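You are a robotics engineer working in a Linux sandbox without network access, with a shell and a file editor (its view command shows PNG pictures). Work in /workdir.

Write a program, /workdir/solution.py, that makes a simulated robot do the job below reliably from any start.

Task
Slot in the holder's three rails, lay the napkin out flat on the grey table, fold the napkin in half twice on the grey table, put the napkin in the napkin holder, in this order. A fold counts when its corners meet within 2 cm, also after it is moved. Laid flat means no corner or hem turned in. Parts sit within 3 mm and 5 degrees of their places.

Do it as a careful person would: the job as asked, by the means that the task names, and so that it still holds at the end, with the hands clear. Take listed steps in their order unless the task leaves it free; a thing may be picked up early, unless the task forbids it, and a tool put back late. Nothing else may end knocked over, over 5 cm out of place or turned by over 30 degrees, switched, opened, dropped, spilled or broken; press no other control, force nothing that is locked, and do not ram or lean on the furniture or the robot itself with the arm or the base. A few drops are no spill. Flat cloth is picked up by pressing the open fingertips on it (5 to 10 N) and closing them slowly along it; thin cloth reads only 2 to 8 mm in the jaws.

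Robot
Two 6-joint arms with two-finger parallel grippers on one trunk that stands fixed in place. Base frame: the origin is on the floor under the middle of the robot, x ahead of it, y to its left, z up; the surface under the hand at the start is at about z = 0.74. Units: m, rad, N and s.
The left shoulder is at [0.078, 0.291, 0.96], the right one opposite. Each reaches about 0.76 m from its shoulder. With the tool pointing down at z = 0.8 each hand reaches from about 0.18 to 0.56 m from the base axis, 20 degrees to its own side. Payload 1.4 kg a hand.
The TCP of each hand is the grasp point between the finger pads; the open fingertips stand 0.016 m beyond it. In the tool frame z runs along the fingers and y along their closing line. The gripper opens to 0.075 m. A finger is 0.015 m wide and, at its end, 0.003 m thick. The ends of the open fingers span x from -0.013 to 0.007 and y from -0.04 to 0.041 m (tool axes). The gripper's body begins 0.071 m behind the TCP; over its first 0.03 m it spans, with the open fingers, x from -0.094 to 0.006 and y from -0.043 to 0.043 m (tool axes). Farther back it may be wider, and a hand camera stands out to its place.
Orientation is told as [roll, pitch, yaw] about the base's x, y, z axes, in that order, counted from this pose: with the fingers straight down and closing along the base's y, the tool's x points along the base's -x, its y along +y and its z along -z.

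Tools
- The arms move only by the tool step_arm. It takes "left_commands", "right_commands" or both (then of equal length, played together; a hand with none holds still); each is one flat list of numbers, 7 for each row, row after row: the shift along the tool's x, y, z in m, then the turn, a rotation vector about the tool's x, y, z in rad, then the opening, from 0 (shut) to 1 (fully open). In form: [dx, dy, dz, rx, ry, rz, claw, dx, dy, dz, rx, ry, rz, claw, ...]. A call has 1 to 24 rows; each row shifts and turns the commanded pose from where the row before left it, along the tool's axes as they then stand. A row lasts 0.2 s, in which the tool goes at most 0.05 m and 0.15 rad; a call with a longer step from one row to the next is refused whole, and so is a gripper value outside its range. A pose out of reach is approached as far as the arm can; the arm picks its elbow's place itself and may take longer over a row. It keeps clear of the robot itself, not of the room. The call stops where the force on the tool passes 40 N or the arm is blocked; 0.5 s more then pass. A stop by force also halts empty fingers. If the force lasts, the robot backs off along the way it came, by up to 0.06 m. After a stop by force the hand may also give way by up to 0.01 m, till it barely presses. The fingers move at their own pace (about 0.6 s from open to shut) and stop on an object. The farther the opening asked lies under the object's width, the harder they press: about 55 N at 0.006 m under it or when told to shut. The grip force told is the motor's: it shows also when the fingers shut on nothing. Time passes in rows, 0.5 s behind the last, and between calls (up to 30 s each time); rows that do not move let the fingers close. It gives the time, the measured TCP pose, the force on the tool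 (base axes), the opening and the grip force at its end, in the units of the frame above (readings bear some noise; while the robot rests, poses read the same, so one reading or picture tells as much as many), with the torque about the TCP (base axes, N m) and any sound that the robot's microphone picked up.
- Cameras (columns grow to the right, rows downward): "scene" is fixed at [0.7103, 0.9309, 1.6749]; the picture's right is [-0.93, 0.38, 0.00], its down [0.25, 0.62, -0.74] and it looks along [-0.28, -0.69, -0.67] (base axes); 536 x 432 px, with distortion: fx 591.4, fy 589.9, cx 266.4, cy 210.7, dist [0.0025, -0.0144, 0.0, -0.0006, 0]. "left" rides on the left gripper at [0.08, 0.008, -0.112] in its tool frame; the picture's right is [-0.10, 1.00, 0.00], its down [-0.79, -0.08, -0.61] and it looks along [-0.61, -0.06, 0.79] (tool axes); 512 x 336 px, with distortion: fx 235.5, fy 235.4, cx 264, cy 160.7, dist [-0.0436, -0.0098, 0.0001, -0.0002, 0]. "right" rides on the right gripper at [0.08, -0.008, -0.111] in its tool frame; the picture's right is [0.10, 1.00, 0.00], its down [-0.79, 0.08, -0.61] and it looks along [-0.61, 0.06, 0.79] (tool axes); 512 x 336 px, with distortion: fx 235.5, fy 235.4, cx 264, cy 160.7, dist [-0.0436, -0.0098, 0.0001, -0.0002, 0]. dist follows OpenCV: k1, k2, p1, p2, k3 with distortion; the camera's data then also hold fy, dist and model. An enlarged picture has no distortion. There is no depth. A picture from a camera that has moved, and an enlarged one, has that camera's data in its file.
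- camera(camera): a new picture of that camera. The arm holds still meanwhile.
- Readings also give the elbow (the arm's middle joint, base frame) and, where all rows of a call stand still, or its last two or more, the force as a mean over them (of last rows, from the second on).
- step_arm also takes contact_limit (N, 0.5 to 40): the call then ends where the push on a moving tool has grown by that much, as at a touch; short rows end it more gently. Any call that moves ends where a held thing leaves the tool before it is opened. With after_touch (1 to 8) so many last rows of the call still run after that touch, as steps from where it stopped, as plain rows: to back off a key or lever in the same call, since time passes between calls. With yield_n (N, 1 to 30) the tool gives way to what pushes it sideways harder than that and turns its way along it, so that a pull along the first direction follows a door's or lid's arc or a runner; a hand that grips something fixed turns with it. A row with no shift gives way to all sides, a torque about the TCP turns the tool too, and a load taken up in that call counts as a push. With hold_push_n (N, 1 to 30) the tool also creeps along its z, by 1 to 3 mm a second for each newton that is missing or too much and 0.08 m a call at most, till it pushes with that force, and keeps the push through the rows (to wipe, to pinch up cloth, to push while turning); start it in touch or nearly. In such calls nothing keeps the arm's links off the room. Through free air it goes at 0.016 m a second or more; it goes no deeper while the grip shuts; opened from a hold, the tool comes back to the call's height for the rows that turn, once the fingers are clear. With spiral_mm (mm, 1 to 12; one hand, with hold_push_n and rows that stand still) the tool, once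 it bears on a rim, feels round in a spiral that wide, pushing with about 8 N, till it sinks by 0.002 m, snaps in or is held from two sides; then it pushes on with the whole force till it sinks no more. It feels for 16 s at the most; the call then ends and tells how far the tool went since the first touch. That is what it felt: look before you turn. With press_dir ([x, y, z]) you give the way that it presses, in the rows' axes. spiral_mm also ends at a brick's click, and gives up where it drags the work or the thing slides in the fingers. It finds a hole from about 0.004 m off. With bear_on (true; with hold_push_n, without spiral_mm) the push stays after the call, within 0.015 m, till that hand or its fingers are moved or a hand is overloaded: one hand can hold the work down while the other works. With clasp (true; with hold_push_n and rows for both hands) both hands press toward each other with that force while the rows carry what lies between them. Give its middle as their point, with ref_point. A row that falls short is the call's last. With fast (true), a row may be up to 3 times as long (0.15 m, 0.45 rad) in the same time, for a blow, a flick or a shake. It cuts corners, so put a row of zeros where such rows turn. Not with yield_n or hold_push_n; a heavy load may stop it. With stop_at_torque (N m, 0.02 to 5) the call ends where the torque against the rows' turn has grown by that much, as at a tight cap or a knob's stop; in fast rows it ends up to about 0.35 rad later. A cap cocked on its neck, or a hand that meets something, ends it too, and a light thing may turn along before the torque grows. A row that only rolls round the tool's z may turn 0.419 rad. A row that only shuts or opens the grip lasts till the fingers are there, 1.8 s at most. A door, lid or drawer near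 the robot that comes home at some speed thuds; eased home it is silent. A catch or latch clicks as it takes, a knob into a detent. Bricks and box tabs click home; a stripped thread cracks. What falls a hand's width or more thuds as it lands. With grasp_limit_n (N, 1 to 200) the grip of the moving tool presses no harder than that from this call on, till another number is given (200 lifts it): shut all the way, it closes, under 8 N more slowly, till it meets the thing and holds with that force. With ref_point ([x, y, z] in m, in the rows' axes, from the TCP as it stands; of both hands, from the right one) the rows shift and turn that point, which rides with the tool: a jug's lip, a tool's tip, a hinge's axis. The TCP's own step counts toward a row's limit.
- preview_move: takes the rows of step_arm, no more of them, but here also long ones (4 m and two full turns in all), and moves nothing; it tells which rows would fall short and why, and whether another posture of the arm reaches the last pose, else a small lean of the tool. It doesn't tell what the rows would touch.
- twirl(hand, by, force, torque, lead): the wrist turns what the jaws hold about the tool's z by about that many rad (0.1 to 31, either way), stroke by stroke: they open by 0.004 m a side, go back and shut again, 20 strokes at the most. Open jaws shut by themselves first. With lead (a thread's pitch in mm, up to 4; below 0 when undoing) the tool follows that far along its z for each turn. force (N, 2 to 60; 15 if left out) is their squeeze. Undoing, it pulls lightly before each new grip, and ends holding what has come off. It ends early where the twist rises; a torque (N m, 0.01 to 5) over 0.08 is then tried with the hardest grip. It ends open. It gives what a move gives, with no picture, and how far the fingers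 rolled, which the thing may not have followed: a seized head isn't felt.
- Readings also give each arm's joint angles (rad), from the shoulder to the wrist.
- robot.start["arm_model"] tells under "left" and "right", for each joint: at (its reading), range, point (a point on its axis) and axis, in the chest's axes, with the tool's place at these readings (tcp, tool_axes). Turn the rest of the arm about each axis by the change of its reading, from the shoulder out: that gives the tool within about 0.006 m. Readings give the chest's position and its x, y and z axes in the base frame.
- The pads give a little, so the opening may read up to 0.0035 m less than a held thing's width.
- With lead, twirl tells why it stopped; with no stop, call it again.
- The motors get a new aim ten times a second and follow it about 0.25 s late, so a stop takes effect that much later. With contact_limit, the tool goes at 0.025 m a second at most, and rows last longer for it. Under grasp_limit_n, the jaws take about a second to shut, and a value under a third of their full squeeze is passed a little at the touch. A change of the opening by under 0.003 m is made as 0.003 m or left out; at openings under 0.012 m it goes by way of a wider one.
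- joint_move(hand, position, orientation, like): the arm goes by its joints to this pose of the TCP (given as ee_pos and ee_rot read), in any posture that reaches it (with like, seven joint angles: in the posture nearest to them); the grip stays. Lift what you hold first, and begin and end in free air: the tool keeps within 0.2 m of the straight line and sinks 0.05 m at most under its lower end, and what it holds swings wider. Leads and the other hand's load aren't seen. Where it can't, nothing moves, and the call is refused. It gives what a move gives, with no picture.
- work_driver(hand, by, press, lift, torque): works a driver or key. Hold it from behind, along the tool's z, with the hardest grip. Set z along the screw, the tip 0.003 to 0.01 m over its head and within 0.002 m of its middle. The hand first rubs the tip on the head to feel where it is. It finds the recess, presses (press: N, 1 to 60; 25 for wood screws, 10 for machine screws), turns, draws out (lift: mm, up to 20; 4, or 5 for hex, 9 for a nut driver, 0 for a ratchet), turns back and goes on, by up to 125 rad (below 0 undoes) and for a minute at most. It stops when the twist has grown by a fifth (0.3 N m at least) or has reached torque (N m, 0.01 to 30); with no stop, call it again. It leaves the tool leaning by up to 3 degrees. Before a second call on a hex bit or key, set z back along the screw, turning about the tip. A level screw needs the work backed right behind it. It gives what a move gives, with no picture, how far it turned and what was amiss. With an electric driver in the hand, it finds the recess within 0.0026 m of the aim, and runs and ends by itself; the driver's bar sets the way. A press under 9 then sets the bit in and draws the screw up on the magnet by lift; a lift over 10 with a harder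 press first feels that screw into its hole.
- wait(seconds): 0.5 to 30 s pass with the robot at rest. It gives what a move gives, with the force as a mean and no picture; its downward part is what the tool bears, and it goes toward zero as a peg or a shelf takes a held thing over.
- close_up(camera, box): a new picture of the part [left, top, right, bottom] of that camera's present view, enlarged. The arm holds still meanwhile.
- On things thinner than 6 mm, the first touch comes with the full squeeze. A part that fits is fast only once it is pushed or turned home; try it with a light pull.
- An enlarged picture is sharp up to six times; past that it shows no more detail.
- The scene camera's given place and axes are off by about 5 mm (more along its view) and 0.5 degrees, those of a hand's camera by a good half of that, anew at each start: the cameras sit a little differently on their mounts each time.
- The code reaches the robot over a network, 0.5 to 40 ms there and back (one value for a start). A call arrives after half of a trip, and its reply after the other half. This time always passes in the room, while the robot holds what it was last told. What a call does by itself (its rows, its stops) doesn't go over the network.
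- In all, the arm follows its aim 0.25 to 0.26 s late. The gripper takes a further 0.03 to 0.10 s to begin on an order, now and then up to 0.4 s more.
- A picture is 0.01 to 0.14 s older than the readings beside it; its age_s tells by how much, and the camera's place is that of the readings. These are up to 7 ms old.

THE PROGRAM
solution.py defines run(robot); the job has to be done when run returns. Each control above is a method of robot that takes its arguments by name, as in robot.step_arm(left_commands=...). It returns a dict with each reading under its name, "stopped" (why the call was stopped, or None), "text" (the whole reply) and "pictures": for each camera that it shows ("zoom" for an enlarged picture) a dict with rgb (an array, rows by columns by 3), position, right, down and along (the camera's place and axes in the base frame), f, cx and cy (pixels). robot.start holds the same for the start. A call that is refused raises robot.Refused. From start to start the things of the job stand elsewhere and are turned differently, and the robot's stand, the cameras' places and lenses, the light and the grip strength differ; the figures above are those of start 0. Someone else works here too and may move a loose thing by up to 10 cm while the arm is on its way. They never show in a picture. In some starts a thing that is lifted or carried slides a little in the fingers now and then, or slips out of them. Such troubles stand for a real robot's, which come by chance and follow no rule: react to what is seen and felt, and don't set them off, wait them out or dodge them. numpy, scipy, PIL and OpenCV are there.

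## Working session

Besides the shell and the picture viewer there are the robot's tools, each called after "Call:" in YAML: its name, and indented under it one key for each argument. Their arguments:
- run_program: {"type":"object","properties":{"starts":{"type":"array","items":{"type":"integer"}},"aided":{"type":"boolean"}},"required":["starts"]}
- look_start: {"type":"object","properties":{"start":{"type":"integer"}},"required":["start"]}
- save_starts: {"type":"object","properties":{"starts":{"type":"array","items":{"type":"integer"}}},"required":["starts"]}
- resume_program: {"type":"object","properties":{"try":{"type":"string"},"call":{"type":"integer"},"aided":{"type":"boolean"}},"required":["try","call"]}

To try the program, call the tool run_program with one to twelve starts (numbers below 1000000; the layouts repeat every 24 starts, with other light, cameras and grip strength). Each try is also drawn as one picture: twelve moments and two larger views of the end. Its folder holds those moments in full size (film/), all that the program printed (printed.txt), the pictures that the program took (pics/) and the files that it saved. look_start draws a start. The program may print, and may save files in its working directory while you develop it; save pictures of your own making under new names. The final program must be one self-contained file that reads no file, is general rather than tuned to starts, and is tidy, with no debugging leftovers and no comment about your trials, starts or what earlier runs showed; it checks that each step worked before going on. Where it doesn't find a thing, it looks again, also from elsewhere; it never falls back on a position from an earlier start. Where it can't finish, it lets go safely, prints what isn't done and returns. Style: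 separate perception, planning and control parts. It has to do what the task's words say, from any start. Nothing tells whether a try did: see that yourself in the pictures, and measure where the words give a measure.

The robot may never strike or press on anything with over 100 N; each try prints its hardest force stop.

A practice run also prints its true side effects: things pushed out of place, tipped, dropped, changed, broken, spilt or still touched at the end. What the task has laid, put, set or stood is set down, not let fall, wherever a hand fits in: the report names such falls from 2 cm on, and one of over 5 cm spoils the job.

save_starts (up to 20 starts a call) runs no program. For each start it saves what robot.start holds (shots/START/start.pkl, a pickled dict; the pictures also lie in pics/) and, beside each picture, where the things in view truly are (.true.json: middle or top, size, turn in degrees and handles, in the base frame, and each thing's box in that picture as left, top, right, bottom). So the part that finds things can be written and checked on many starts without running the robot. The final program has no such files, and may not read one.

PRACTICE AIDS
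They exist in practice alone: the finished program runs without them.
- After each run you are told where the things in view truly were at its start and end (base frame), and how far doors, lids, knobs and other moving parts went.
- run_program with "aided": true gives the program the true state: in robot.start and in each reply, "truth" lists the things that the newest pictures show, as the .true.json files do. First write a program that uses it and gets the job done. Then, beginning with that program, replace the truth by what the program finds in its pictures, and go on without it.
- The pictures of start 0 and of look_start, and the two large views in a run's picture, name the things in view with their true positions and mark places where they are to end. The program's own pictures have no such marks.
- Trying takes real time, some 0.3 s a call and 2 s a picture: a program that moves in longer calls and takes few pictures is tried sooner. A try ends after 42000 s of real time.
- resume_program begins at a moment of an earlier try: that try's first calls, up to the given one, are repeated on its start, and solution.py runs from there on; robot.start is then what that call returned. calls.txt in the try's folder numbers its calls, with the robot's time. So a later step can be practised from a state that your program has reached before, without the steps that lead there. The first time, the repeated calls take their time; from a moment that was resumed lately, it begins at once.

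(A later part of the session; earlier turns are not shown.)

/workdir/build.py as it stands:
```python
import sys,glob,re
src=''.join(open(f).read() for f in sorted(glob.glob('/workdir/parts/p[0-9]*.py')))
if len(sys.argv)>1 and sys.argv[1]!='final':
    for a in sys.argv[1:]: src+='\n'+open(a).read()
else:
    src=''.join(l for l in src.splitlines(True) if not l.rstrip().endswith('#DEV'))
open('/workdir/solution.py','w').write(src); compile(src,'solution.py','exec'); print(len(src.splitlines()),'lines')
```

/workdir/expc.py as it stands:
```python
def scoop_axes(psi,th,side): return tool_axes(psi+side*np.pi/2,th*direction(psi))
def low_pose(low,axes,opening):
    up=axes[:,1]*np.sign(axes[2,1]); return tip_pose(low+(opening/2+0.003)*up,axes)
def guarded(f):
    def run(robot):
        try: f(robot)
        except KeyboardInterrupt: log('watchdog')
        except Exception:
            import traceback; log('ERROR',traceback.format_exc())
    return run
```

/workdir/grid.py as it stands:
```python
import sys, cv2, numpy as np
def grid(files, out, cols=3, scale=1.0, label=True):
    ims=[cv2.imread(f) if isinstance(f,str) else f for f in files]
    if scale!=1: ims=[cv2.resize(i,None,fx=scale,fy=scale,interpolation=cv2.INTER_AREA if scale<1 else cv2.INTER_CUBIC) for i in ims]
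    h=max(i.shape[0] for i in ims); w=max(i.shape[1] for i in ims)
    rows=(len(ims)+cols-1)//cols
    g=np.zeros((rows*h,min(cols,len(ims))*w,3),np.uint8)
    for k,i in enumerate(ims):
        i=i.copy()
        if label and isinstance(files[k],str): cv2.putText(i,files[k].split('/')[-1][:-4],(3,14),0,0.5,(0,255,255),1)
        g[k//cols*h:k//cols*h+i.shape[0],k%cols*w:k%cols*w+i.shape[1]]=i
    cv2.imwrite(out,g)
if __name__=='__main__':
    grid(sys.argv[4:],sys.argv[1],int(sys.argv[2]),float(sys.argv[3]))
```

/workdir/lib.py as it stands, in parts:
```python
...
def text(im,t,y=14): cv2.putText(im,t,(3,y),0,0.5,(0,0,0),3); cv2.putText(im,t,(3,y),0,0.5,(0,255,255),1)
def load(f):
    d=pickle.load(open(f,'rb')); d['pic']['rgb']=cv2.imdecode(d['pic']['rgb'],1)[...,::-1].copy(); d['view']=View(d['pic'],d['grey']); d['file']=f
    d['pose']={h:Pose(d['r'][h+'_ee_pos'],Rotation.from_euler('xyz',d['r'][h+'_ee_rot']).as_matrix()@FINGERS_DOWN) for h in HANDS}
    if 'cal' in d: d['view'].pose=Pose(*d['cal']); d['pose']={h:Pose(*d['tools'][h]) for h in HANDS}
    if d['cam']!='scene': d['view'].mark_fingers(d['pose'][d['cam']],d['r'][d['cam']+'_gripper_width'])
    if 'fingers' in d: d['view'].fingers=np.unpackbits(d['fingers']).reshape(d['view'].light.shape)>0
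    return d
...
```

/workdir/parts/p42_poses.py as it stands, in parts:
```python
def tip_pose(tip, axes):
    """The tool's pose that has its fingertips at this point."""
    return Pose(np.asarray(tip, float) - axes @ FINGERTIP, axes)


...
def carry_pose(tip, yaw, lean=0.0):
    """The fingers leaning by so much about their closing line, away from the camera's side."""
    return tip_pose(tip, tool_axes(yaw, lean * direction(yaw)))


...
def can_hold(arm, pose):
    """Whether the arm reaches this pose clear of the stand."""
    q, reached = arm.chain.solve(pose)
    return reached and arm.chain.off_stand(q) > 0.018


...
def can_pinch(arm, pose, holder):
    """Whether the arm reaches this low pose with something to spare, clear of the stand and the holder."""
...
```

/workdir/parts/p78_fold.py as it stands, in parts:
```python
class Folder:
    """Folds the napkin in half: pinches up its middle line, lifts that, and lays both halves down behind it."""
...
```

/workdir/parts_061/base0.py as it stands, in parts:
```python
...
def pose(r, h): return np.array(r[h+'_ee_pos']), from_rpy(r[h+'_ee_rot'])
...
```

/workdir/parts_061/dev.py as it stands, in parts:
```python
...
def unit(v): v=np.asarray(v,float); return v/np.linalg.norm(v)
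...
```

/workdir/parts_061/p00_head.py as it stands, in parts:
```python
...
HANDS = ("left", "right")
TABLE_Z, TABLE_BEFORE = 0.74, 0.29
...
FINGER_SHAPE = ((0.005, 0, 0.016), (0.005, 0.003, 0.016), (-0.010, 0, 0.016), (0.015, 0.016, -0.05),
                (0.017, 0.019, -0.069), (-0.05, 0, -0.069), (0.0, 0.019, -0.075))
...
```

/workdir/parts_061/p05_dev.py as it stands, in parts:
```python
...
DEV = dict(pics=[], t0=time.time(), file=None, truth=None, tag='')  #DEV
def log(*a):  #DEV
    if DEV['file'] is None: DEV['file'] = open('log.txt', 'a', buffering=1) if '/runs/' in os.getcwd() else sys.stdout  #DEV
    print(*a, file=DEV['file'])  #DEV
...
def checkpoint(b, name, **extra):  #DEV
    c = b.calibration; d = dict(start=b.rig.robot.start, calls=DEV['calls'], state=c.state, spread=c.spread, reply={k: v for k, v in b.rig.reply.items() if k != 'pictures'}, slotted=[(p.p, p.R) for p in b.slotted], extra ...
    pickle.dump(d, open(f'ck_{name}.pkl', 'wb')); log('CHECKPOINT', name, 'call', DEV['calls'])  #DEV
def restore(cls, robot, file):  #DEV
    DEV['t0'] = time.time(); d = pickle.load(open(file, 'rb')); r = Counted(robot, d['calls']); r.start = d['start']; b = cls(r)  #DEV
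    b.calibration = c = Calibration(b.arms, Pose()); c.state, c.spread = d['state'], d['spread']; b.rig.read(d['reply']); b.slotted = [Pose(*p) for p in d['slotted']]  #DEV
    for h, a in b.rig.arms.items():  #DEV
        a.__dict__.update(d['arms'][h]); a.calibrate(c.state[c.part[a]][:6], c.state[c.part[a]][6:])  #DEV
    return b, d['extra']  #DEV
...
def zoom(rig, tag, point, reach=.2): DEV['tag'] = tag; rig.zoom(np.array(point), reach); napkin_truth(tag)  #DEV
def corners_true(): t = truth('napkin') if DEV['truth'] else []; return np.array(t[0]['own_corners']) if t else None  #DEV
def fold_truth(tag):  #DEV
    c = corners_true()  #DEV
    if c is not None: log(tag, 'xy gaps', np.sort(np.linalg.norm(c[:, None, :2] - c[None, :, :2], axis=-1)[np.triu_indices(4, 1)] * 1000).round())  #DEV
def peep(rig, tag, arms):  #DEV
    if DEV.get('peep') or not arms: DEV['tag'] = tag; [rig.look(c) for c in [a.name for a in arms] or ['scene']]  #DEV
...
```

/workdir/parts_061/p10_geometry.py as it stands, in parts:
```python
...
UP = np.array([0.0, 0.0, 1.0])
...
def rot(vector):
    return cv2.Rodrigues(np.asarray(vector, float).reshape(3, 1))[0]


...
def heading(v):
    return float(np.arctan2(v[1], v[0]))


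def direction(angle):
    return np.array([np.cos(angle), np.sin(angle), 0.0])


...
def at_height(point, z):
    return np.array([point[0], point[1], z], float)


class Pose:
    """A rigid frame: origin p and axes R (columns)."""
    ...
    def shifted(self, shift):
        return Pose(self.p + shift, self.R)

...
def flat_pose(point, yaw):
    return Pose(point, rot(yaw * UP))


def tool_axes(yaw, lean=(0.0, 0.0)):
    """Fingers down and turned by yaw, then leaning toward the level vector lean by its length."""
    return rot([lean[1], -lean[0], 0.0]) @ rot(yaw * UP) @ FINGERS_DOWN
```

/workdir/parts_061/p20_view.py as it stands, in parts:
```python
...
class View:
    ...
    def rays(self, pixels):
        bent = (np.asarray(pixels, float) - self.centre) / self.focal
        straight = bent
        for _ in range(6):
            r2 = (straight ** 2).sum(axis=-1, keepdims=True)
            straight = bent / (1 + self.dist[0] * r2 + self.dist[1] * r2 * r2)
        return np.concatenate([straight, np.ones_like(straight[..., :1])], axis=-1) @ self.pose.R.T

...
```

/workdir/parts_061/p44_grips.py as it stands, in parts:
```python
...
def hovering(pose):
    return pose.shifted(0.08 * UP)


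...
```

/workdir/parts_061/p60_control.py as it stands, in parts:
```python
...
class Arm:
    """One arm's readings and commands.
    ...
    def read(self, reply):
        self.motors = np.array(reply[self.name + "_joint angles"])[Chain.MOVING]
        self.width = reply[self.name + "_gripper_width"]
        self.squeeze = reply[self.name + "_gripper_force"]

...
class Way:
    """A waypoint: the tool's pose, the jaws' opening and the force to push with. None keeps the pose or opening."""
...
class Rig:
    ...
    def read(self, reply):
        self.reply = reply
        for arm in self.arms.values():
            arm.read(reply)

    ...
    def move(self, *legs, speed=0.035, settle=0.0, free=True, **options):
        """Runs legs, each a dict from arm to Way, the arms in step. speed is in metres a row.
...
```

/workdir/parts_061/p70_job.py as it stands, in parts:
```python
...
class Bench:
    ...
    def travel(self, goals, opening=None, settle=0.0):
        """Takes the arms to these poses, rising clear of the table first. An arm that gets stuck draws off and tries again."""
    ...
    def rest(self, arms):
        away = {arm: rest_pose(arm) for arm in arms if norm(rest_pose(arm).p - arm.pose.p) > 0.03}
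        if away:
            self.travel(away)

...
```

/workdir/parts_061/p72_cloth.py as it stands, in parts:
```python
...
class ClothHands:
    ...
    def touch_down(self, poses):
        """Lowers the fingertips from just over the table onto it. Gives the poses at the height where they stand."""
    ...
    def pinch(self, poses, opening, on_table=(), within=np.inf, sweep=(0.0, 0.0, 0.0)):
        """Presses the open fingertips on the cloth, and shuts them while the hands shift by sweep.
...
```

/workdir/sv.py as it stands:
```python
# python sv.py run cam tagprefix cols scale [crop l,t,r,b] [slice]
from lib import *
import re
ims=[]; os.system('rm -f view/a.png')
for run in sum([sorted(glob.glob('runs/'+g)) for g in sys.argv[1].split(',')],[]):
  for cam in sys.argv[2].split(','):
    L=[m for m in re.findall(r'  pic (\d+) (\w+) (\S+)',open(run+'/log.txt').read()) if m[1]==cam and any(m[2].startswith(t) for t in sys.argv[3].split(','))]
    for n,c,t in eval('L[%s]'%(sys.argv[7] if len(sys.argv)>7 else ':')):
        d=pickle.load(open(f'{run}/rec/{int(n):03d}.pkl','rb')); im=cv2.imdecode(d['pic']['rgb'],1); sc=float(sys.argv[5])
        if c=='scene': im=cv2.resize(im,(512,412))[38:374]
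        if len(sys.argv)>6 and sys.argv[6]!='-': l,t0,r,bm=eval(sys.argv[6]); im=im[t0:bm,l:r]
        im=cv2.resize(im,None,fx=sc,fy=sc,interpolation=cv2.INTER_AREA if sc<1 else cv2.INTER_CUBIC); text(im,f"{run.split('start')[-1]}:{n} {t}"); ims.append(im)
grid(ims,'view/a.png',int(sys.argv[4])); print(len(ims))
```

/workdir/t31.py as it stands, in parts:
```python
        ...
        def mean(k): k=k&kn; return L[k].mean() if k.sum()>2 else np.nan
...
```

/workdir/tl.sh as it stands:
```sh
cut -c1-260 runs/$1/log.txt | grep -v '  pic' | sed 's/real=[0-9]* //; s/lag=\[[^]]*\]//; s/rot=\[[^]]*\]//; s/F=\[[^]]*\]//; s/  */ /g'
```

View /workdir/view/a.png

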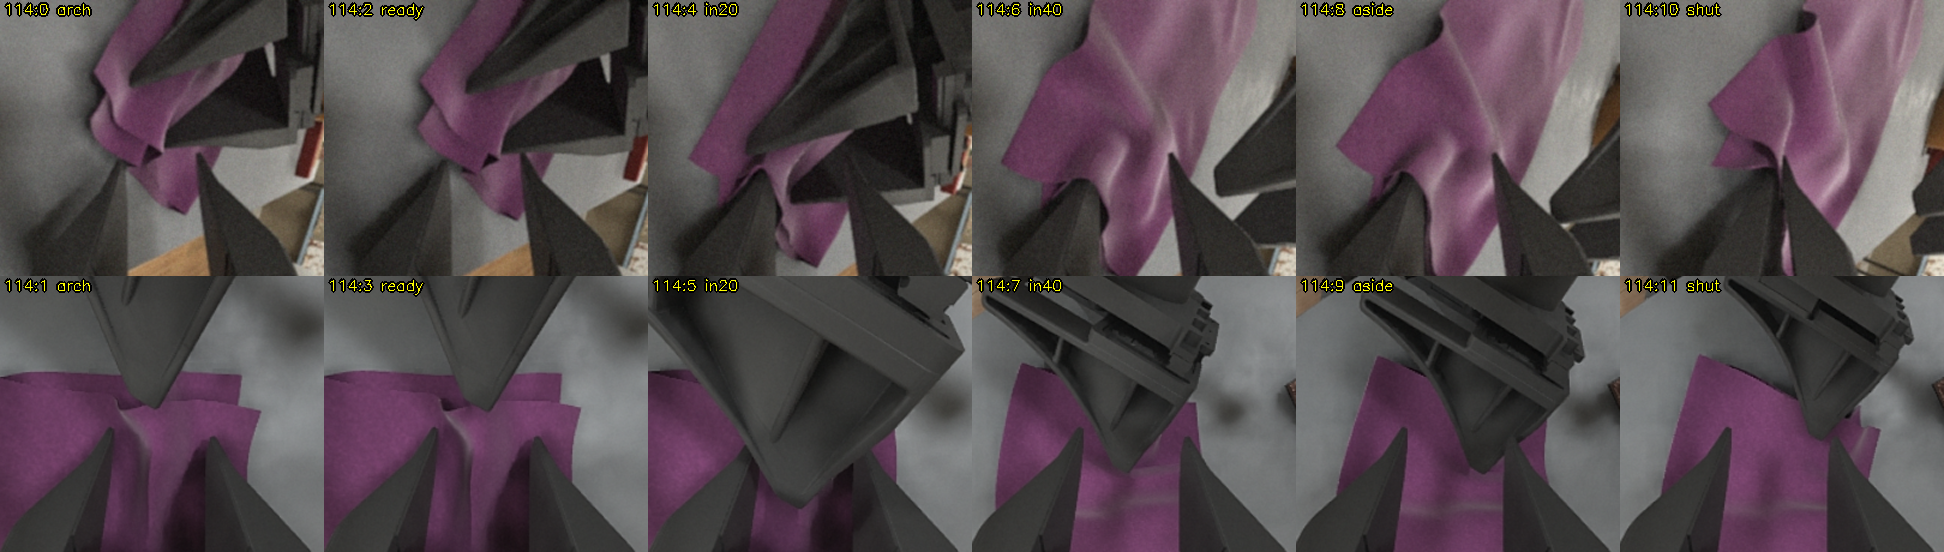

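```bash
cd /workdir && python sv.py 067_start114,066_start114 left ready,in20,spout0.048,in15 4 3.6 175,60,305,200 :
```

```text
4
```

View /workdir/view/a.png

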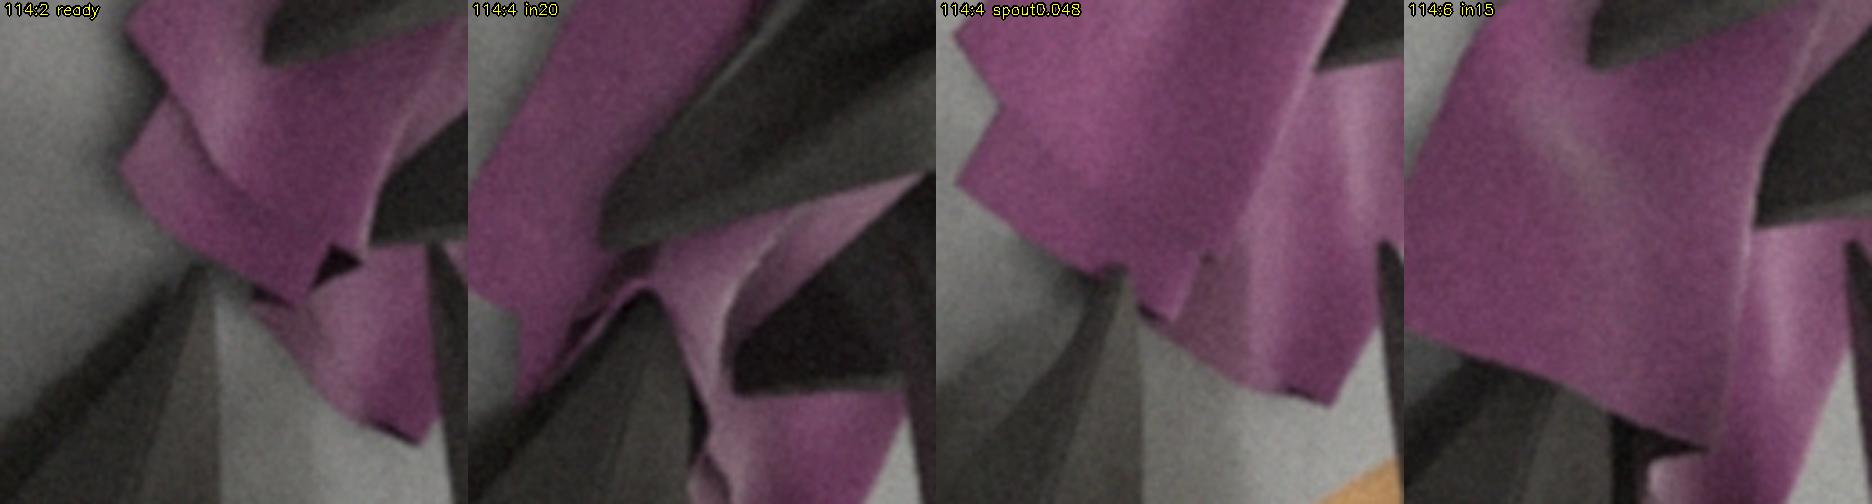

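```bash
cd /workdir; cat > an15.py <<'E'
from lib import *
import re
for run in sorted(glob.glob('runs/061_start*'))+sorted(glob.glob('runs/050_start*')):
    Ls=open(run+'/log.txt').read().splitlines(); st={}
    for l in Ls:
        m=re.match(r'NAPKIN (\S+) open (\S+) top (\S+) (\[\[.*\]\])',l)
        if m: st[m[1]]=np.array(eval(m[4]),float)
        if l.startswith('FOLD {'): st['F']=eval(l[5:])
        if 'widths [' in l: st['w']=l
        if l.startswith('FOLD2 xy'):
            F=st['F']; a,b=[np.array(F[k][:3])*1000 for k in HANDS]; v=unit(b-a); u=np.cross(UP,v)
            c=st['check2']; cu=(c-b)@u; o=np.argsort(cu)
            print(run[5:],l[14:],st['w'])
            print('   before',[(round((p-b)@u),round((p-b)@v),int(p[2]-740)) for p in c[o]])
            print('   pinch ',[(round((p-b)@u),round((p-b)@v),int(p[2]-740)) for p in st['z-pinched'][o]])
            U=direction(.25); V=-direction(.25+np.pi/2)
            for k in ('z-lifted','z-laid','check4'):
                c=st[k][o]; m=st['z-lifted'].mean(0)
                print('  ',k,[(round((p-[320,0,0])@U) if k!='z-lifted' else round((p-m)@U),round((p-m)@V),int(p[2]-740)) for p in c])
E
python an15.py | head -64
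```

```text
061_start114 [ 23.  23.  62.  79.  82. 100.]   widths [0.002, 0.003]
   before [(-166, 17, 1), (-164, 16, 1), (165, 28, 4), (170, 27, 1)]
   pinch  [(-98, 64, 2), (-102, 60, 1), (135, -15, 4), (146, -20, 1)]
   z-lifted [(-4, 51, 67), (-4, 33, 50), (11, -47, 48), (-3, -38, 23)]
   z-laid [(89, 42, 1), (107, 27, 1), (122, -38, 4), (138, -45, 2)]
   check4 [(90, 43, 1), (107, 27, 1), (120, -33, 6), (139, -45, 2)]
061_start116 [ 4. 14. 18. 58. 68. 73.]   widths [0.0028, 0.0032]
   before [(-161, 21, 1), (-157, 19, 2), (173, 32, 4), (173, 29, 1)]
   pinch  [(-140, -3, 1), (-142, -7, 1), (97, 42, 6), (104, 41, 1)]
   z-lifted [(-23, -26, 1), (-15, -19, 12), (21, 22, 54), (17, 22, 45)]
   z-laid [(139, -25, 1), (114, 28, 2), (97, 36, 6), (100, 34, 1)]
   check4 [(139, -25, 1), (115, 27, 2), (100, 36, 7), (103, 32, 1)]
061_start118 [ 7. 32. 37. 39. 66. 69.]   widths [0.0022, 0.0039]
   before [(-165, 2, 4), (-165, 8, 2), (167, 28, 2), (172, 15, 1)]
   pinch  [(-131, -18, 4), (-133, -14, 2), (102, 53, 1), (126, 27, 1)]
   z-lifted [(-17, -19, 26), (-8, -18, 23), (21, 35, 44), (3, 2, 23)]
   z-laid [(109, -20, 1), (115, -15, 1), (96, 50, 1), (121, 17, 1)]
   check4 [(109, -20, 1), (115, -16, 1), (102, 48, 1), (122, 15, 1)]
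061_start122 [18. 25. 44. 48. 69. 86.]   widths [0.0022, 0.0029]
   before [(-165, 14, 1), (-156, 11, 11), (167, 37, 2), (174, 15, 7)]
   pinch  [(-150, -2, 1), (-138, 1, 8), (124, 36, 1), (136, 14, 5)]
   z-lifted [(-5, -39, 1), (-10, -7, 11), (-14, 31, 42), (29, 15, 34)]
   z-laid [(116, -30, 2), (128, 15, 1), (107, 54, 1), (114, 38, 3)]
   check4 [(116, -30, 2), (129, 15, 1), (111, 55, 1), (118, 38, 3)]
061_start123 [ 6.  9. 12. 30. 34. 40.]   widths [0.0024, 0.0031]
   before [(-168, 24, 3), (-165, 26, 1), (168, 34, 2), (170, 36, 1)]
   pinch  [(-126, 41, 3), (-130, 39, 1), (137, 28, 2), (148, 24, 1)]
   z-lifted [(-11, 16, 37), (-7, 13, 34), (19, -3, 40), (-2, -25, 18)]
   z-laid [(118, 30, 1), (125, 28, 1), (133, 11, 3), (148, 2, 1)]
   check4 [(111, 34, 1), (117, 31, 1), (114, 22, 4), (140, 7, 1)]
050_start101 [ 4. 10. 12. 15. 16. 26.]   widths [0.0024, 0.0032]
   before [(-169, 19, 2), (-164, 17, 1), (161, 24, 12), (167, 23, 13)]
   pinch  [(-137, 18, 2), (-135, 17, 1), (128, 16, 9), (140, 13, 12)]
   z-lifted [(-23, 7, 1), (-10, 4, 1), (16, -3, 6), (17, -8, 1)]
   z-laid [(144, 30, 1), (153, 25, 1), (152, 19, 6), (168, 15, 12)]
   check4 [(116, 46, 1), (125, 42, 1), (124, 38, 7), (139, 36, 13)]
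050_start104 [14. 22. 26. 37. 46. 59.]   widths [0.0084, 0.0025]
   before [(-167, 30, 3), (-165, 28, 2), (162, 10, 1), (164, 6, 1)]
   pinch  [(-124, 46, 1), (-125, 44, 1), (137, -2, 1), (149, -13, 1)]
   z-lifted [(-17, 24, 21), (-9, 13, 12), (20, -12, 18), (7, -25, 1)]
   z-laid [(131, 22, 1), (143, 15, 1), (148, -9, 1), (162, -25, 1)]
   check4 [(132, 21, 1), (144, 14, 1), (150, -12, 1), (165, -27, 1)]
050_start105 [21. 34. 39. 42. 68. 80.]   widths [0.003, 0.0027]
   before [(-159, 9, 8), (-159, 16, 8), (171, 20, 1), (174, 20, 2)]
   pinch  [(-164, -8, 7), (-135, 13, 1), (94, 19, 1), (111, 17, 1)]
   z-lifted [(-53, -42, 7), (-12, -7, 2), (30, 28, 46), (35, 21, 28)]
   z-laid [(144, -24, 1), (119, 0, 1), (106, 38, 1), (127, 36, 1)]
   check4 [(144, -24, 1), (118, 5, 1), (99, 42, 1), (119, 39, 1)]
```

```bash
cd /workdir && cat > an16.py <<'E'
from lib import *
import re
ims=[]
for run in sorted(glob.glob('runs/061_start*')):
    st={}
    for l in open(run+'/log.txt').read().splitlines():
        m=re.match(r'  pic (\d+) scene (\S+)',l)
        if m: st[m[2]]=int(m[1])
        if l.startswith('FOLD2 xy'):
            for k in ('z-lifted','z-laid','z-check'):
                d=pickle.load(open(f'{run}/rec/{st[k]:03d}.pkl','rb')); im=cv2.imdecode(d['pic']['rgb'],1)
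                if k!='z-check': im=im[110:400,90:450]
                im=cv2.resize(im,(322,260),interpolation=cv2.INTER_AREA); text(im,run[-3:]+k+l[-5:]); ims.append(im)
grid(ims,'view/a.png',6)
E
python an16.py
```

```text
(no output)
```

View /workdir/view/a.png

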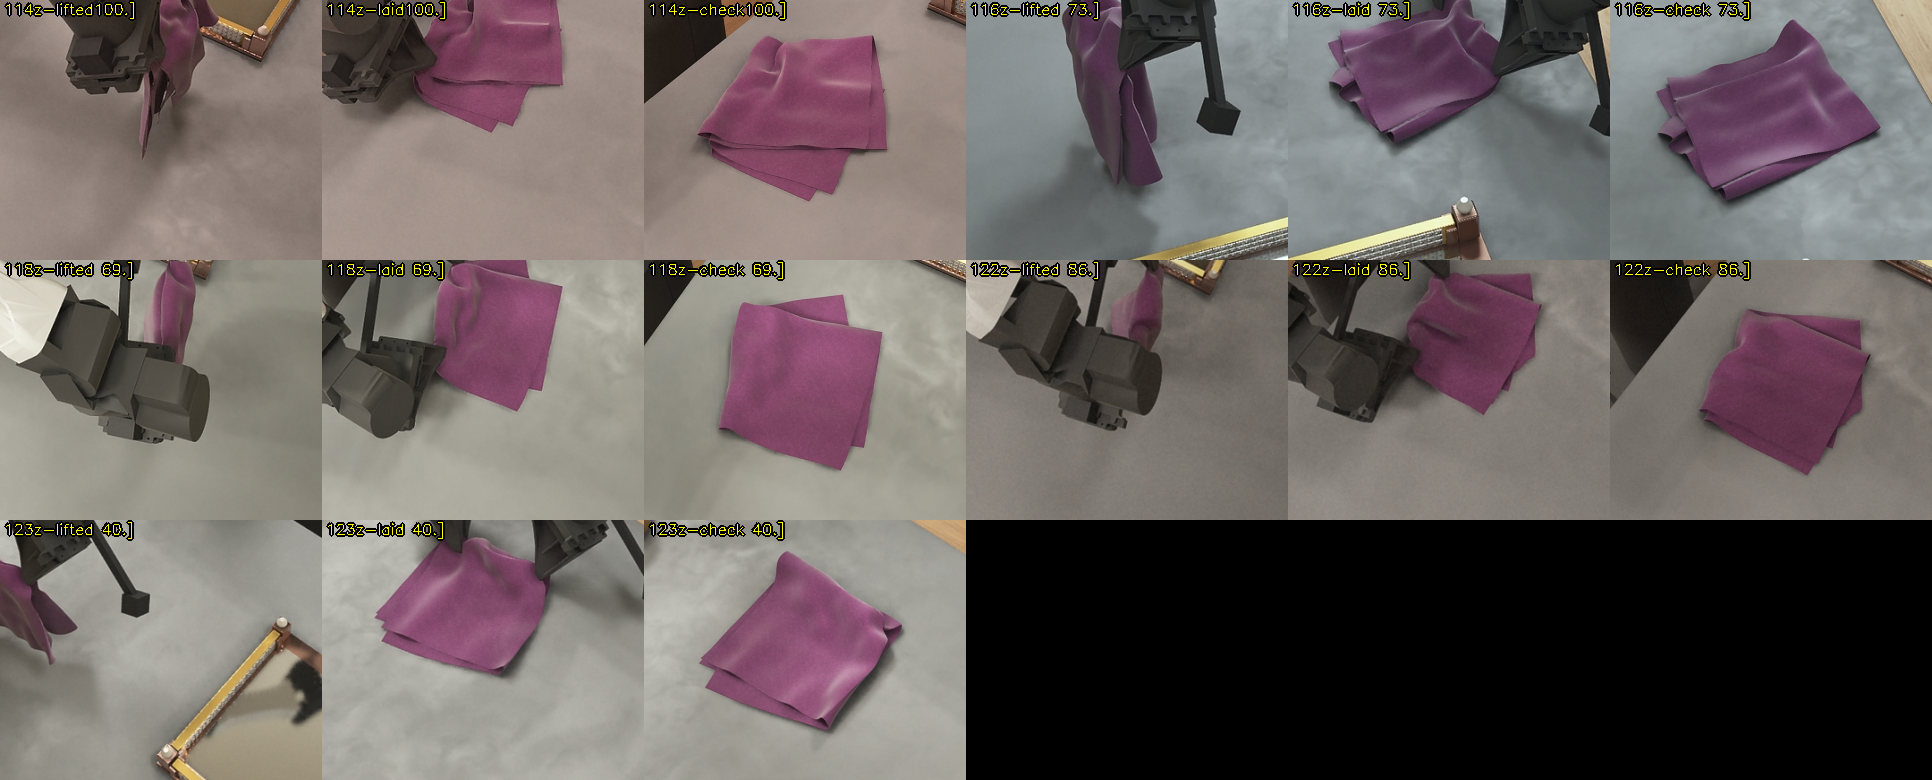

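```bash
cd /workdir && cat > exp.py <<'E'
@guarded
def run(robot):
    b,extra=restore(Bench,robot,'/workdir/runs/064_start114/ck_half.pkl'); DEV['limit']=600
    f=Folder(b); h=f.hands; rig=b.rig; L,R=rig.left,rig.right
    al=-.6; u=direction(al); v=direction(al+np.pi/2)
    def shot(tag,arms=(L,R)): DEV['peep']=True; peep(rig,tag,arms); DEV['peep']=False; zoom(rig,tag,AL-.07*v+.03*u,.11); log('w',L.width,R.width)
    AL,AR=np.array([.3793,.0177,.74]),np.array([.3723,.0213,.74]); C=AR-.165*v
    de=.4; s=direction(al+np.pi/2-de); op=.052; pin=C+.027*u+.032*v
    p=carry_pose(pin-op/2*s,heading(s)+np.pi/2,0); log(can_pinch(R,p,b.holder))
    b.travel({R:hovering(p)},op); h.pinch({R:p},op,within=.003,sweep=op/2*s)
    def Rp(height,along=0,t=.7): return tip_pose(pin+height*UP+along*v,rot(t*u)@p.R)
    ax=scoop_axes(al-.5,.95,-1); op=.05; E=AL-.1*v-.03*u; log(can_hold(L,low_pose(E,ax,op)))
    rig.move({R:Way(Rp(.06,.01))},speed=.012)
    b.travel({L:low_pose(E+.06*UP+.04*v,ax,op)},op)
    rig.move({L:Way(low_pose(E+.012*UP,ax,op),op)},speed=.025,settle=.002)
    st=h.touch_down({L:low_pose(E,ax,op)})[L]; log('touch',(st.p-low_pose(E,ax,op).p)*1000)
    st=Pose(at_height(low_pose(E,ax,op).p,st.p[2]-.001),ax)
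    rig.move({L:Way(st.shifted(.003*UP))},speed=.012); shot('ready')
    rig.move({L:Way(st.shifted(.06*u))},speed=.01,free=False); shot('in')
    rig.move({L:Way(st.shifted(.062*u+.025*v)),R:Way(Rp(.04,.005))},speed=.01,free=False); shot('aside1')
    rig.move({L:Way(st.shifted(.064*u+.05*v)),R:Way(Rp(.025))},speed=.01,free=False); shot('aside2')
    up=ax[:,1]*np.sign(ax[2,1])
    rig.move({L:Way(L.goal.shifted(-op/2*up+.004*UP),0.0)},{L:Way()},speed=.009,free=False); shot('shut')
    checkpoint(b,'scooped')
E
python build.py expc.py exp.py
```

```text
2498 lines
```

Call:
resume_program:
  try: "064_start114"
  call: 272
  aided: true

```text
start 114: the program ran to its end; ended at 414 s after 32 calls; force stops 1, the hardest at 41 N; side effects: napkin is still touched; picture: runs/068_start114/film.png
truly, at the start (base frame, m): rhinestone rail middle [0.264, 0.147, 0.752], turned 85.0 degrees; rhinestone rail middle [0.327, 0.24, 0.752], turned 79.0 degrees; rhinestone rail middle [0.381, 0.214, 0.752], turned -87.0 degrees; napkin middle [0.458, -0.144, 0.755], its own corners [[0.508, -0.11, 0.741], [0.546, -0.179, 0.751], [0.445, -0.303, 0.741], [0.383, -0.041, 0.741]], 37% lying open; grey table top [0.595, -0.07, 0.74], turned -90.0 degrees; napkin holder top [0.54, 0.205, 0.748], turned -90.0 degrees; napkin holder middle [0.54, 0.205, 0.766], turned -90.0 degrees; little drawer middle [0.344, 0.455, 0.755], turned -90.0 degrees; little drawer middle [0.499, 0.415, 0.755], turned -90.0 degrees; little drawer middle [0.344, 0.58, 0.755], turned -90.0 degrees; chest top middle [0.505, 0.558, 0.755], turned -90.0 degrees
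truly, at the end (base frame, m): rhinestone rail middle [0.539, 0.091, 0.76], turned -180.0 degrees; rhinestone rail middle [0.538, 0.321, 0.76], turned -180.0 degrees; rhinestone rail middle [0.654, 0.206, 0.76], turned -90.0 degrees; napkin middle [0.468, -0.138, 0.744], its own corners [[0.379, 0.017, 0.773], [0.64, -0.167, 0.741], [0.65, -0.178, 0.742], [0.387, 0.013, 0.767]], 49% lying open; grey table top [0.595, -0.07, 0.74], turned -90.0 degrees; napkin holder top [0.54, 0.206, 0.748], turned -90.0 degrees; napkin holder middle [0.54, 0.206, 0.766], turned -90.0 degrees
truly, parts that move: brown carton left bottom flap turns from 90 (shut) to 0 (open) degrees: 0 at the start, 0 to 0 on the way, 0 at the end; brown carton left wall turns from 90 (shut) to 0 (open) degrees: 2 at the start, 2 to 2 on the way, 2 at the end; brown carton front bottom flap turns from 90 (shut) to 0 (open) degrees: 0 at the start, 0 to 0 on the way, 0 at the end
```

```bash
cd /workdir; sh tl.sh 068_start114 | cut -c1-150 | tail -30; python sv.py 068_start114 left,right,scene ready,in,aside,shut 5 1.0 70,0,440,300 :
```

```text
 t=391.9 r n=7 tip=[ 300.9 -119.9 740.9] miss=[-0. -0.2 0.1] w=0.0502 gf=0.1 
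 pressed right [ 0. 0.2 -0.1] tilt 0.1
 t=394.0 r n=8 tip=[ 313.1 -111.9 741. ] miss=[ 9.7 6. -0.1] w=0.0017 gf=47.5 
 t=395.2 r n=3 tip=[ 323.2 -105.5 753.9] miss=[-0.5 -0.4 -0.9] w=0.0017 gf=48.1 
 widths {'right': 0.0017} 0.052
False
 t=398.1 r n=11 tip=[324.2 -96.3 800.7] miss=[ 0.9 0.8 -0.7] w=0.0017 gf=48.0 
 t=403.3 l n=23 tip=[325.1 -27.7 819.7] miss=[ 3. -1.7 3.1] w=0.0498 gf=0.1 
 t=404.6 l n=4 tip=[305.3 -63.5 775.8] miss=[ 0.2 1. -1. ] w=0.0498 gf=0.0 
 t=405.9 l n=4 tip=[306.2 -65. 764.8] miss=[-0.7 2.6 -8.1] w=0.0498 gf=0.2 
touch [ 0.7106 -2.6006 2.0677]
 t=406.7 l n=1 tip=[306.1 -65.9 773.6] miss=[-0.7 3.5 -6.8] w=0.0498 gf=0.1 
NAPKIN ready open 0.49 top 0.818 [[356, 22, 741], [636, -160, 741], [646, -171, 742], [374, 21, 741]] sides [ 18. 334. 15. 333.]
w 0.0498 0.0017
 TEXT stopped in row 8 (left hand): the force on the tool passed its limit at 41 N (the readings are from after the stop); the commanded pose is now t
 t=408.9 l n=8 tip=[335.7 -86.7 766.6] miss=[19.3 -9.6 -2.8] w=0.0495 gf=0.0 stopped in row 8 (left hand): the force on the tool passed its limit at 4
NAPKIN in open 0.48 top 0.818 [[351, 16, 744], [636, -160, 741], [646, -171, 742], [360, 5, 743]] sides [ 14. 335. 15. 336.]
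w 0.0495 0.002
 t=410.7 l n=5 tip=[340.1 -82.7 762.8] miss=[30.6 5.9 1.1] w=0.0472 gf=0.0 
 t=410.7 r n=5 tip=[338.8 -96.7 793.1] miss=[-16.5 -2.9 -13.1] w=0.0017 gf=48.4 
NAPKIN aside1 open 0.47 top 0.812 [[351, 17, 743], [636, -160, 741], [646, -171, 742], [361, 6, 743]] sides [ 15. 335. 15. 335.]
w 0.0472 0.0017
 t=412.2 l n=4 tip=[343.6 -77.4 762.6] miss=[42.9 20.1 1.2] w=0.0472 gf=0.0 
 t=412.2 r n=4 tip=[345.9 -92.3 791.1] miss=[-26.5 -11.4 -26.1] w=0.0017 gf=48.0 
NAPKIN aside2 open 0.47 top 0.81 [[355, 19, 743], [636, -160, 741], [646, -171, 742], [365, 8, 743]] sides [ 15. 333. 15. 333.]
w 0.0472 0.0017
 t=414.3 l n=7 tip=[376.3 -45.7 749.4] miss=[ 3.6 1.4 -1.9] w=0.002 gf=54.0 
NAPKIN shut open 0.49 top 0.778 [[379, 17, 773], [640, -167, 741], [650, -178, 742], [387, 13, 767]] sides [ 11. 321. 15. 326.]
w 0.002 0.0017
CHECKPOINT scooped call 304
15
```

View /workdir/view/a.png

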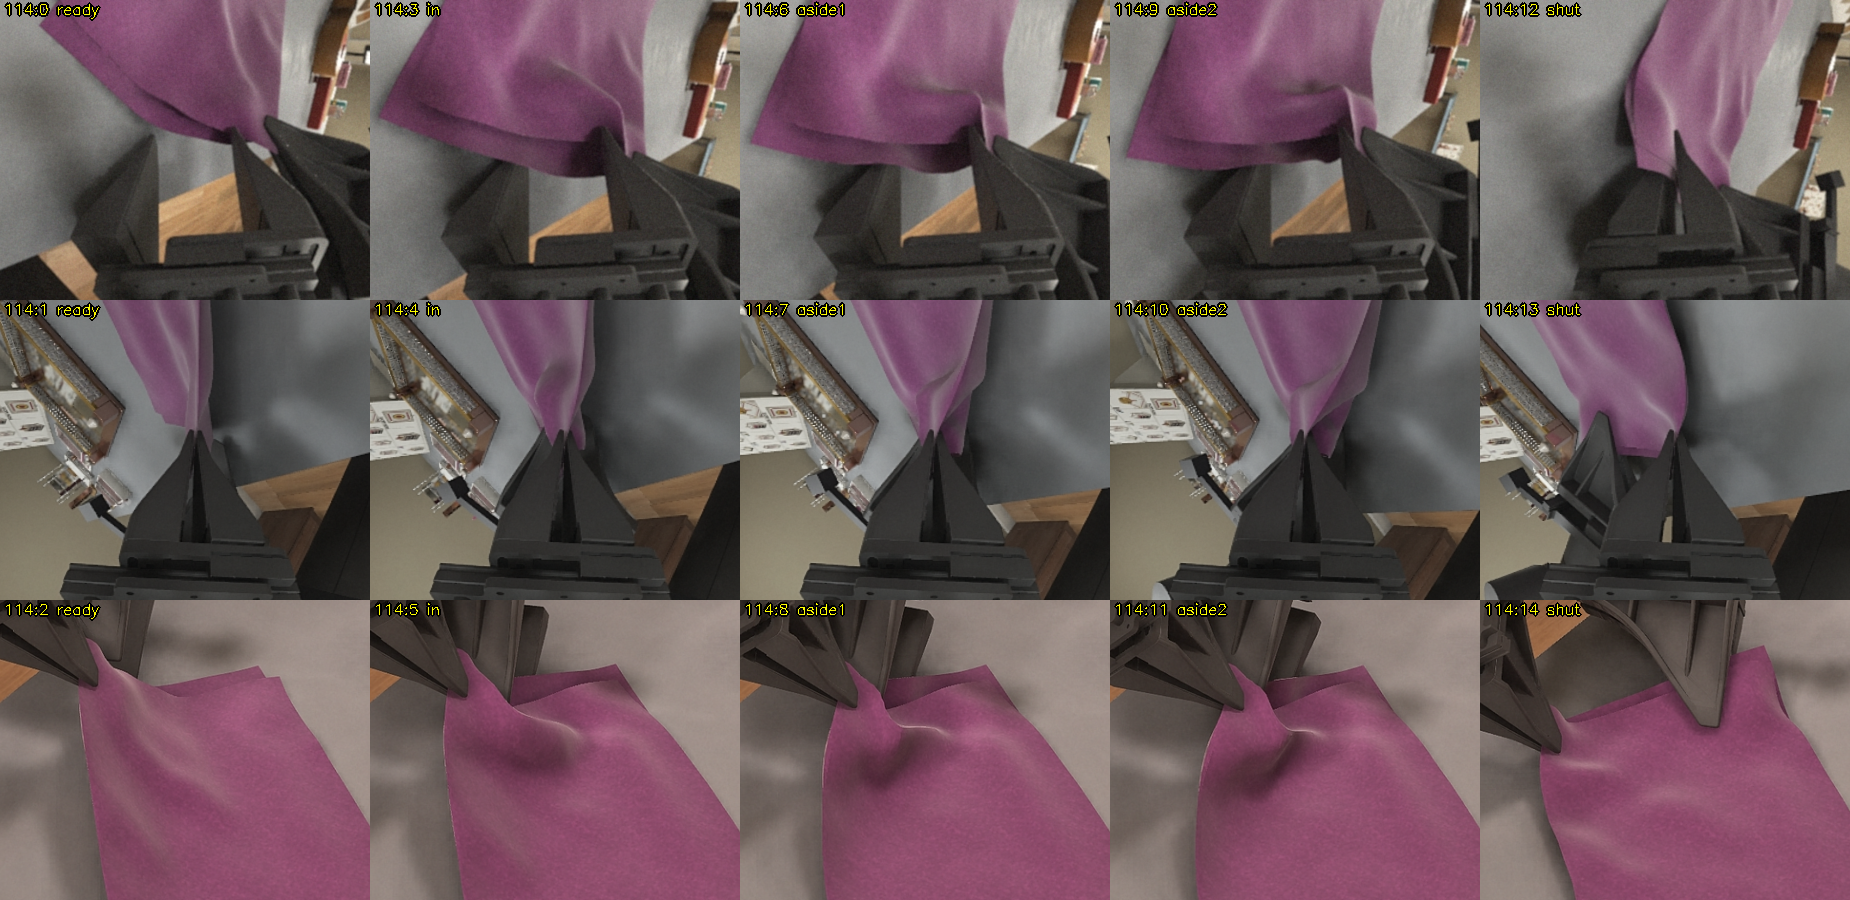

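```bash
cd /workdir; cat > hm.py <<'E'
from lib import *
from scipy.spatial import cKDTree
exec(open('expc.py').read())
st=pickle.load(open(glob.glob('shots/*/start.pkl')[0],'rb'))
L,R=[Arm(h,st) for h in HANDS]
def box(lo,hi,n=.008): return np.stack(np.meshgrid(*[np.linspace(a,b,max(2,int((b-a)/n)+1)) for a,b in zip(lo,hi)]),-1).reshape(-1,3)
F=np.array(FINGER_SHAPE); w=np.random.RandomState(0).dirichlet([.25]*len(F),400); F=np.vstack([F,w@F])
BODY=np.vstack([box((-.094,-.043,-.101),(.006,.043,-.071)),box((-.078,-.033,-.2),(-.01,.033,-.1)),box((0,-.012,-.13),(.1,.012,-.11)),box((.068,-.02,-.135),(.103,.02,-.1))])
def cloud(p,op): return p@np.vstack([BODY,F+[0,op/2,0],(F+[0,op/2,0])*[1,-1,1]])
def gap(p,op,q,oq): return cKDTree(cloud(p,op)).query(cloud(q,oq))[0].min()
E
cat > t43.py <<'E'
from hm import *
al=-.6; u=direction(al); v=direction(al+np.pi/2); A=np.array([.3793,.0177,.74])
d=load('runs/068_start114/rec/000.pkl'); V=d['view']
print([m for m in dir(V) if not m.startswith('_')])
for px in ((70,-5),(110,27),(150,62),(190,100),(215,118),(240,128),(275,138),(300,141)):
    r=V.rays(np.array([px],float))[0]; o=V.pose.p
    t=((A-.008*u-o)@u)/(r@u); p=o+t*r; print(px,round((A-p)@v*1000),round((p[2]-.74)*1000))
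C=A-.165*v; pin=C+.027*u+.032*v; H=flat_pose([.54,.205,.74],0)
for side in (-1,1):
 for rel in (.5,.7):
  for de,lean,t in ((.4,0,.7),(.4,.3,.7),(.4,0,1.),(.4,.3,1.),(.2,.3,.8)):
    s=direction(al+np.pi/2-de); p=carry_pose(pin,heading(s)+np.pi/2,lean)
    Rp=lambda h: tip_pose(pin+h*UP,rot(t*u)@p.R)
    ax=scoop_axes(al-rel,.95,side)
    print(side,rel,de,lean,t,can_pinch(R,p,H),can_hold(R,Rp(.07)),[[round(gap(Rp(.07),0,low_pose(A-e*v+x*u,ax,op),op)*1000) for x in (-.02,.035)] for e,op in ((.08,.07),(.065,.07),(.065,.05))],[can_hold(L,low_pose(A-e*v-.02*u,ax,.07)) for e in (.08,.065)])
E
python t43.py
```

```text
['blue', 'brass', 'centre', 'copper', 'dist', 'fingers', 'focal', 'glitter', 'gold', 'grey', 'light', 'mark_balls', 'mark_fingers', 'on_level', 'placed', 'pose', 'project', 'purple', 'rays', 'red', 'rgb', 'sample', 'shows', 'size', 'table_colour']
(70, -5) 5 -45
(110, 27) 26 -36
(150, 62) 51 -29
(190, 100) 88 -25
(215, 118) 107 -13
(240, 128) 113 9
(275, 138) 113 40
(300, 141) 107 60
-1 0.5 0.4 0 0.7 True True [[28, 29], [42, 38], [56, 46]] [True, True]
-1 0.5 0.4 0.3 0.7 True True [[30, 28], [44, 43], [58, 47]] [True, True]
-1 0.5 0.4 0 1.0 True True [[29, 29], [43, 44], [57, 49]] [True, True]
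-1 0.5 0.4 0.3 1.0 True True [[31, 28], [45, 42], [59, 47]] [True, True]
-1 0.5 0.2 0.3 0.8 True True [[31, 27], [45, 41], [58, 46]] [True, True]
-1 0.7 0.4 0 0.7 True True [[25, 26], [38, 41], [54, 49]] [True, True]
-1 0.7 0.4 0.3 0.7 True True [[27, 25], [39, 39], [56, 47]] [True, True]
-1 0.7 0.4 0 1.0 True True [[26, 26], [38, 41], [55, 49]] [True, True]
-1 0.7 0.4 0.3 1.0 True True [[28, 24], [40, 39], [57, 47]] [True, True]
-1 0.7 0.2 0.3 0.8 True True [[28, 24], [40, 38], [57, 46]] [True, True]
1 0.5 0.4 0 0.7 True True [[25, 36], [39, 49], [53, 52]] [True, True]
1 0.5 0.4 0.3 0.7 True True [[27, 36], [41, 48], [55, 50]] [True, True]
1 0.5 0.4 0 1.0 True True [[26, 36], [40, 49], [54, 52]] [True, True]
1 0.5 0.4 0.3 1.0 True True [[28, 35], [42, 48], [56, 50]] [True, True]
1 0.5 0.2 0.3 0.8 True True [[28, 34], [42, 47], [55, 49]] [True, True]
1 0.7 0.4 0 0.7 True True [[23, 30], [35, 43], [51, 49]] [True, True]
1 0.7 0.4 0.3 0.7 True True [[24, 30], [37, 42], [53, 47]] [True, True]
1 0.7 0.4 0 1.0 True True [[23, 30], [36, 43], [52, 49]] [True, True]
1 0.7 0.4 0.3 1.0 True True [[25, 29], [38, 41], [54, 47]] [True, True]
1 0.7 0.2 0.3 0.8 True True [[25, 29], [37, 41], [54, 46]] [True, True]
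```

```bash
cd /workdir && cat > exp.py <<'E'
@guarded
def run(robot):
    b,extra=restore(Bench,robot,'/workdir/runs/064_start114/ck_half.pkl'); DEV['limit']=600
    f=Folder(b); h=f.hands; rig=b.rig; L,R=rig.left,rig.right
    al=-.6; u=direction(al); v=direction(al+np.pi/2)
    def shot(tag,arms=(L,R)): DEV['peep']=True; peep(rig,tag,arms); DEV['peep']=False; zoom(rig,tag,AL-.08*v+.08*u+.03*UP,.15); log('w',L.width,R.width,[((c-AL)@np.c_[u,v,UP]*1000).round().astype(int).tolist() for c in corners_true()])
    AL,AR=np.array([.3793,.0177,.74]),np.array([.3723,.0213,.74]); C=AR-.165*v
    de=.4; s=direction(al+np.pi/2-de); op=.052; pin=C+.027*u+.032*v
    p=carry_pose(pin-op/2*s,heading(s)+np.pi/2,0)
    b.travel({R:hovering(p)},op); h.pinch({R:p},op,within=.003,sweep=op/2*s)
    def Rp(height,along=0,t=.8): return tip_pose(pin+height*UP+along*v,rot(t*u)@p.R)
    ax=scoop_axes(al-.55,.95,-1); op=.07; E=AL-.072*v-.03*u
    rig.move({R:Way(Rp(.07,0.005))},speed=.012)
    b.travel({L:low_pose(E+.06*UP+.04*v,ax,op)},op)
    rig.move({L:Way(low_pose(E+.012*UP,ax,op),op)},speed=.025,settle=.002)
    st=h.touch_down({L:low_pose(E,ax,op)})[L]; log('touch',(st.p-low_pose(E,ax,op).p)*1000)
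    st=Pose(at_height(low_pose(E,ax,op).p,st.p[2]-.002),ax)
    shot('ready')
    rig.move({L:Way(st.shifted(.062*u))},speed=.01,free=False); shot('in')
    rig.move({L:Way(st.shifted(.066*u+.027*v)),R:Way(Rp(.035,-.003))},speed=.01,free=False); shot('aside')
    up=ax[:,1]*np.sign(ax[2,1])
    rig.move({L:Way(L.goal.shifted(-op/2*up+.006*UP),0.0)},{L:Way()},speed=.009,free=False); shot('shut')
    checkpoint(b,'scooped')
    T={L:at_height(L.tip,TABLE_Z),R:pin}; log('tips',(L.tip-AL)@np.c_[u,v],(R.tip-AR)@np.c_[u,v])
    def leg(x,z,t,y=0): return {a:Way(tip_pose(T[a]+(x-(T[a]-A0)@u)*u+y*v+z*UP,rot(-t*v)@tool_axes(al-a.side*np.pi/2,-a.side*ln*v))) for a,ln,A0 in ((L,.6,AL),(R,.75,AR))}
    rig.move(leg(.02,.07,.7),leg(0,.135,.3),speed=.012,free=False); shot('top')
    c=corners_true(); B=(c[1]+c[2])/2-AL; F=B@u; y=B@v+.003; log('F',F,y); d=.036
    rig.move(leg(F-.14,.122,0,y),leg(F-d-.045,.07,-.3,y),speed=.012,free=False); shot('mid')
    rig.move(leg(F-d,.018,-.5,y),speed=.012,free=False,settle=.002); shot('land')
    rig.move({a:Way(opening=.02) for a in (L,R)},leg(F-d+.002,.019,-.5,y),speed=.012,free=False); shot('open')
    rig.move({a:Way(a.goal.shifted(.04*u+.025*a.side*v+.005*UP)) for a in (L,R)},speed=.012,free=False)
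    rig.move({a:Way(a.goal.shifted(.03*a.side*v+.06*UP)) for a in (L,R)},speed=.03,free=False); shot('done')
    b.rest([L,R]); zoom(rig,'end',AL-.08*v+.1*u,.12); fold_truth('FOLD2'); checkpoint(b,'quarter')
E
python build.py expc.py exp.py
```

```text
2507 lines
```

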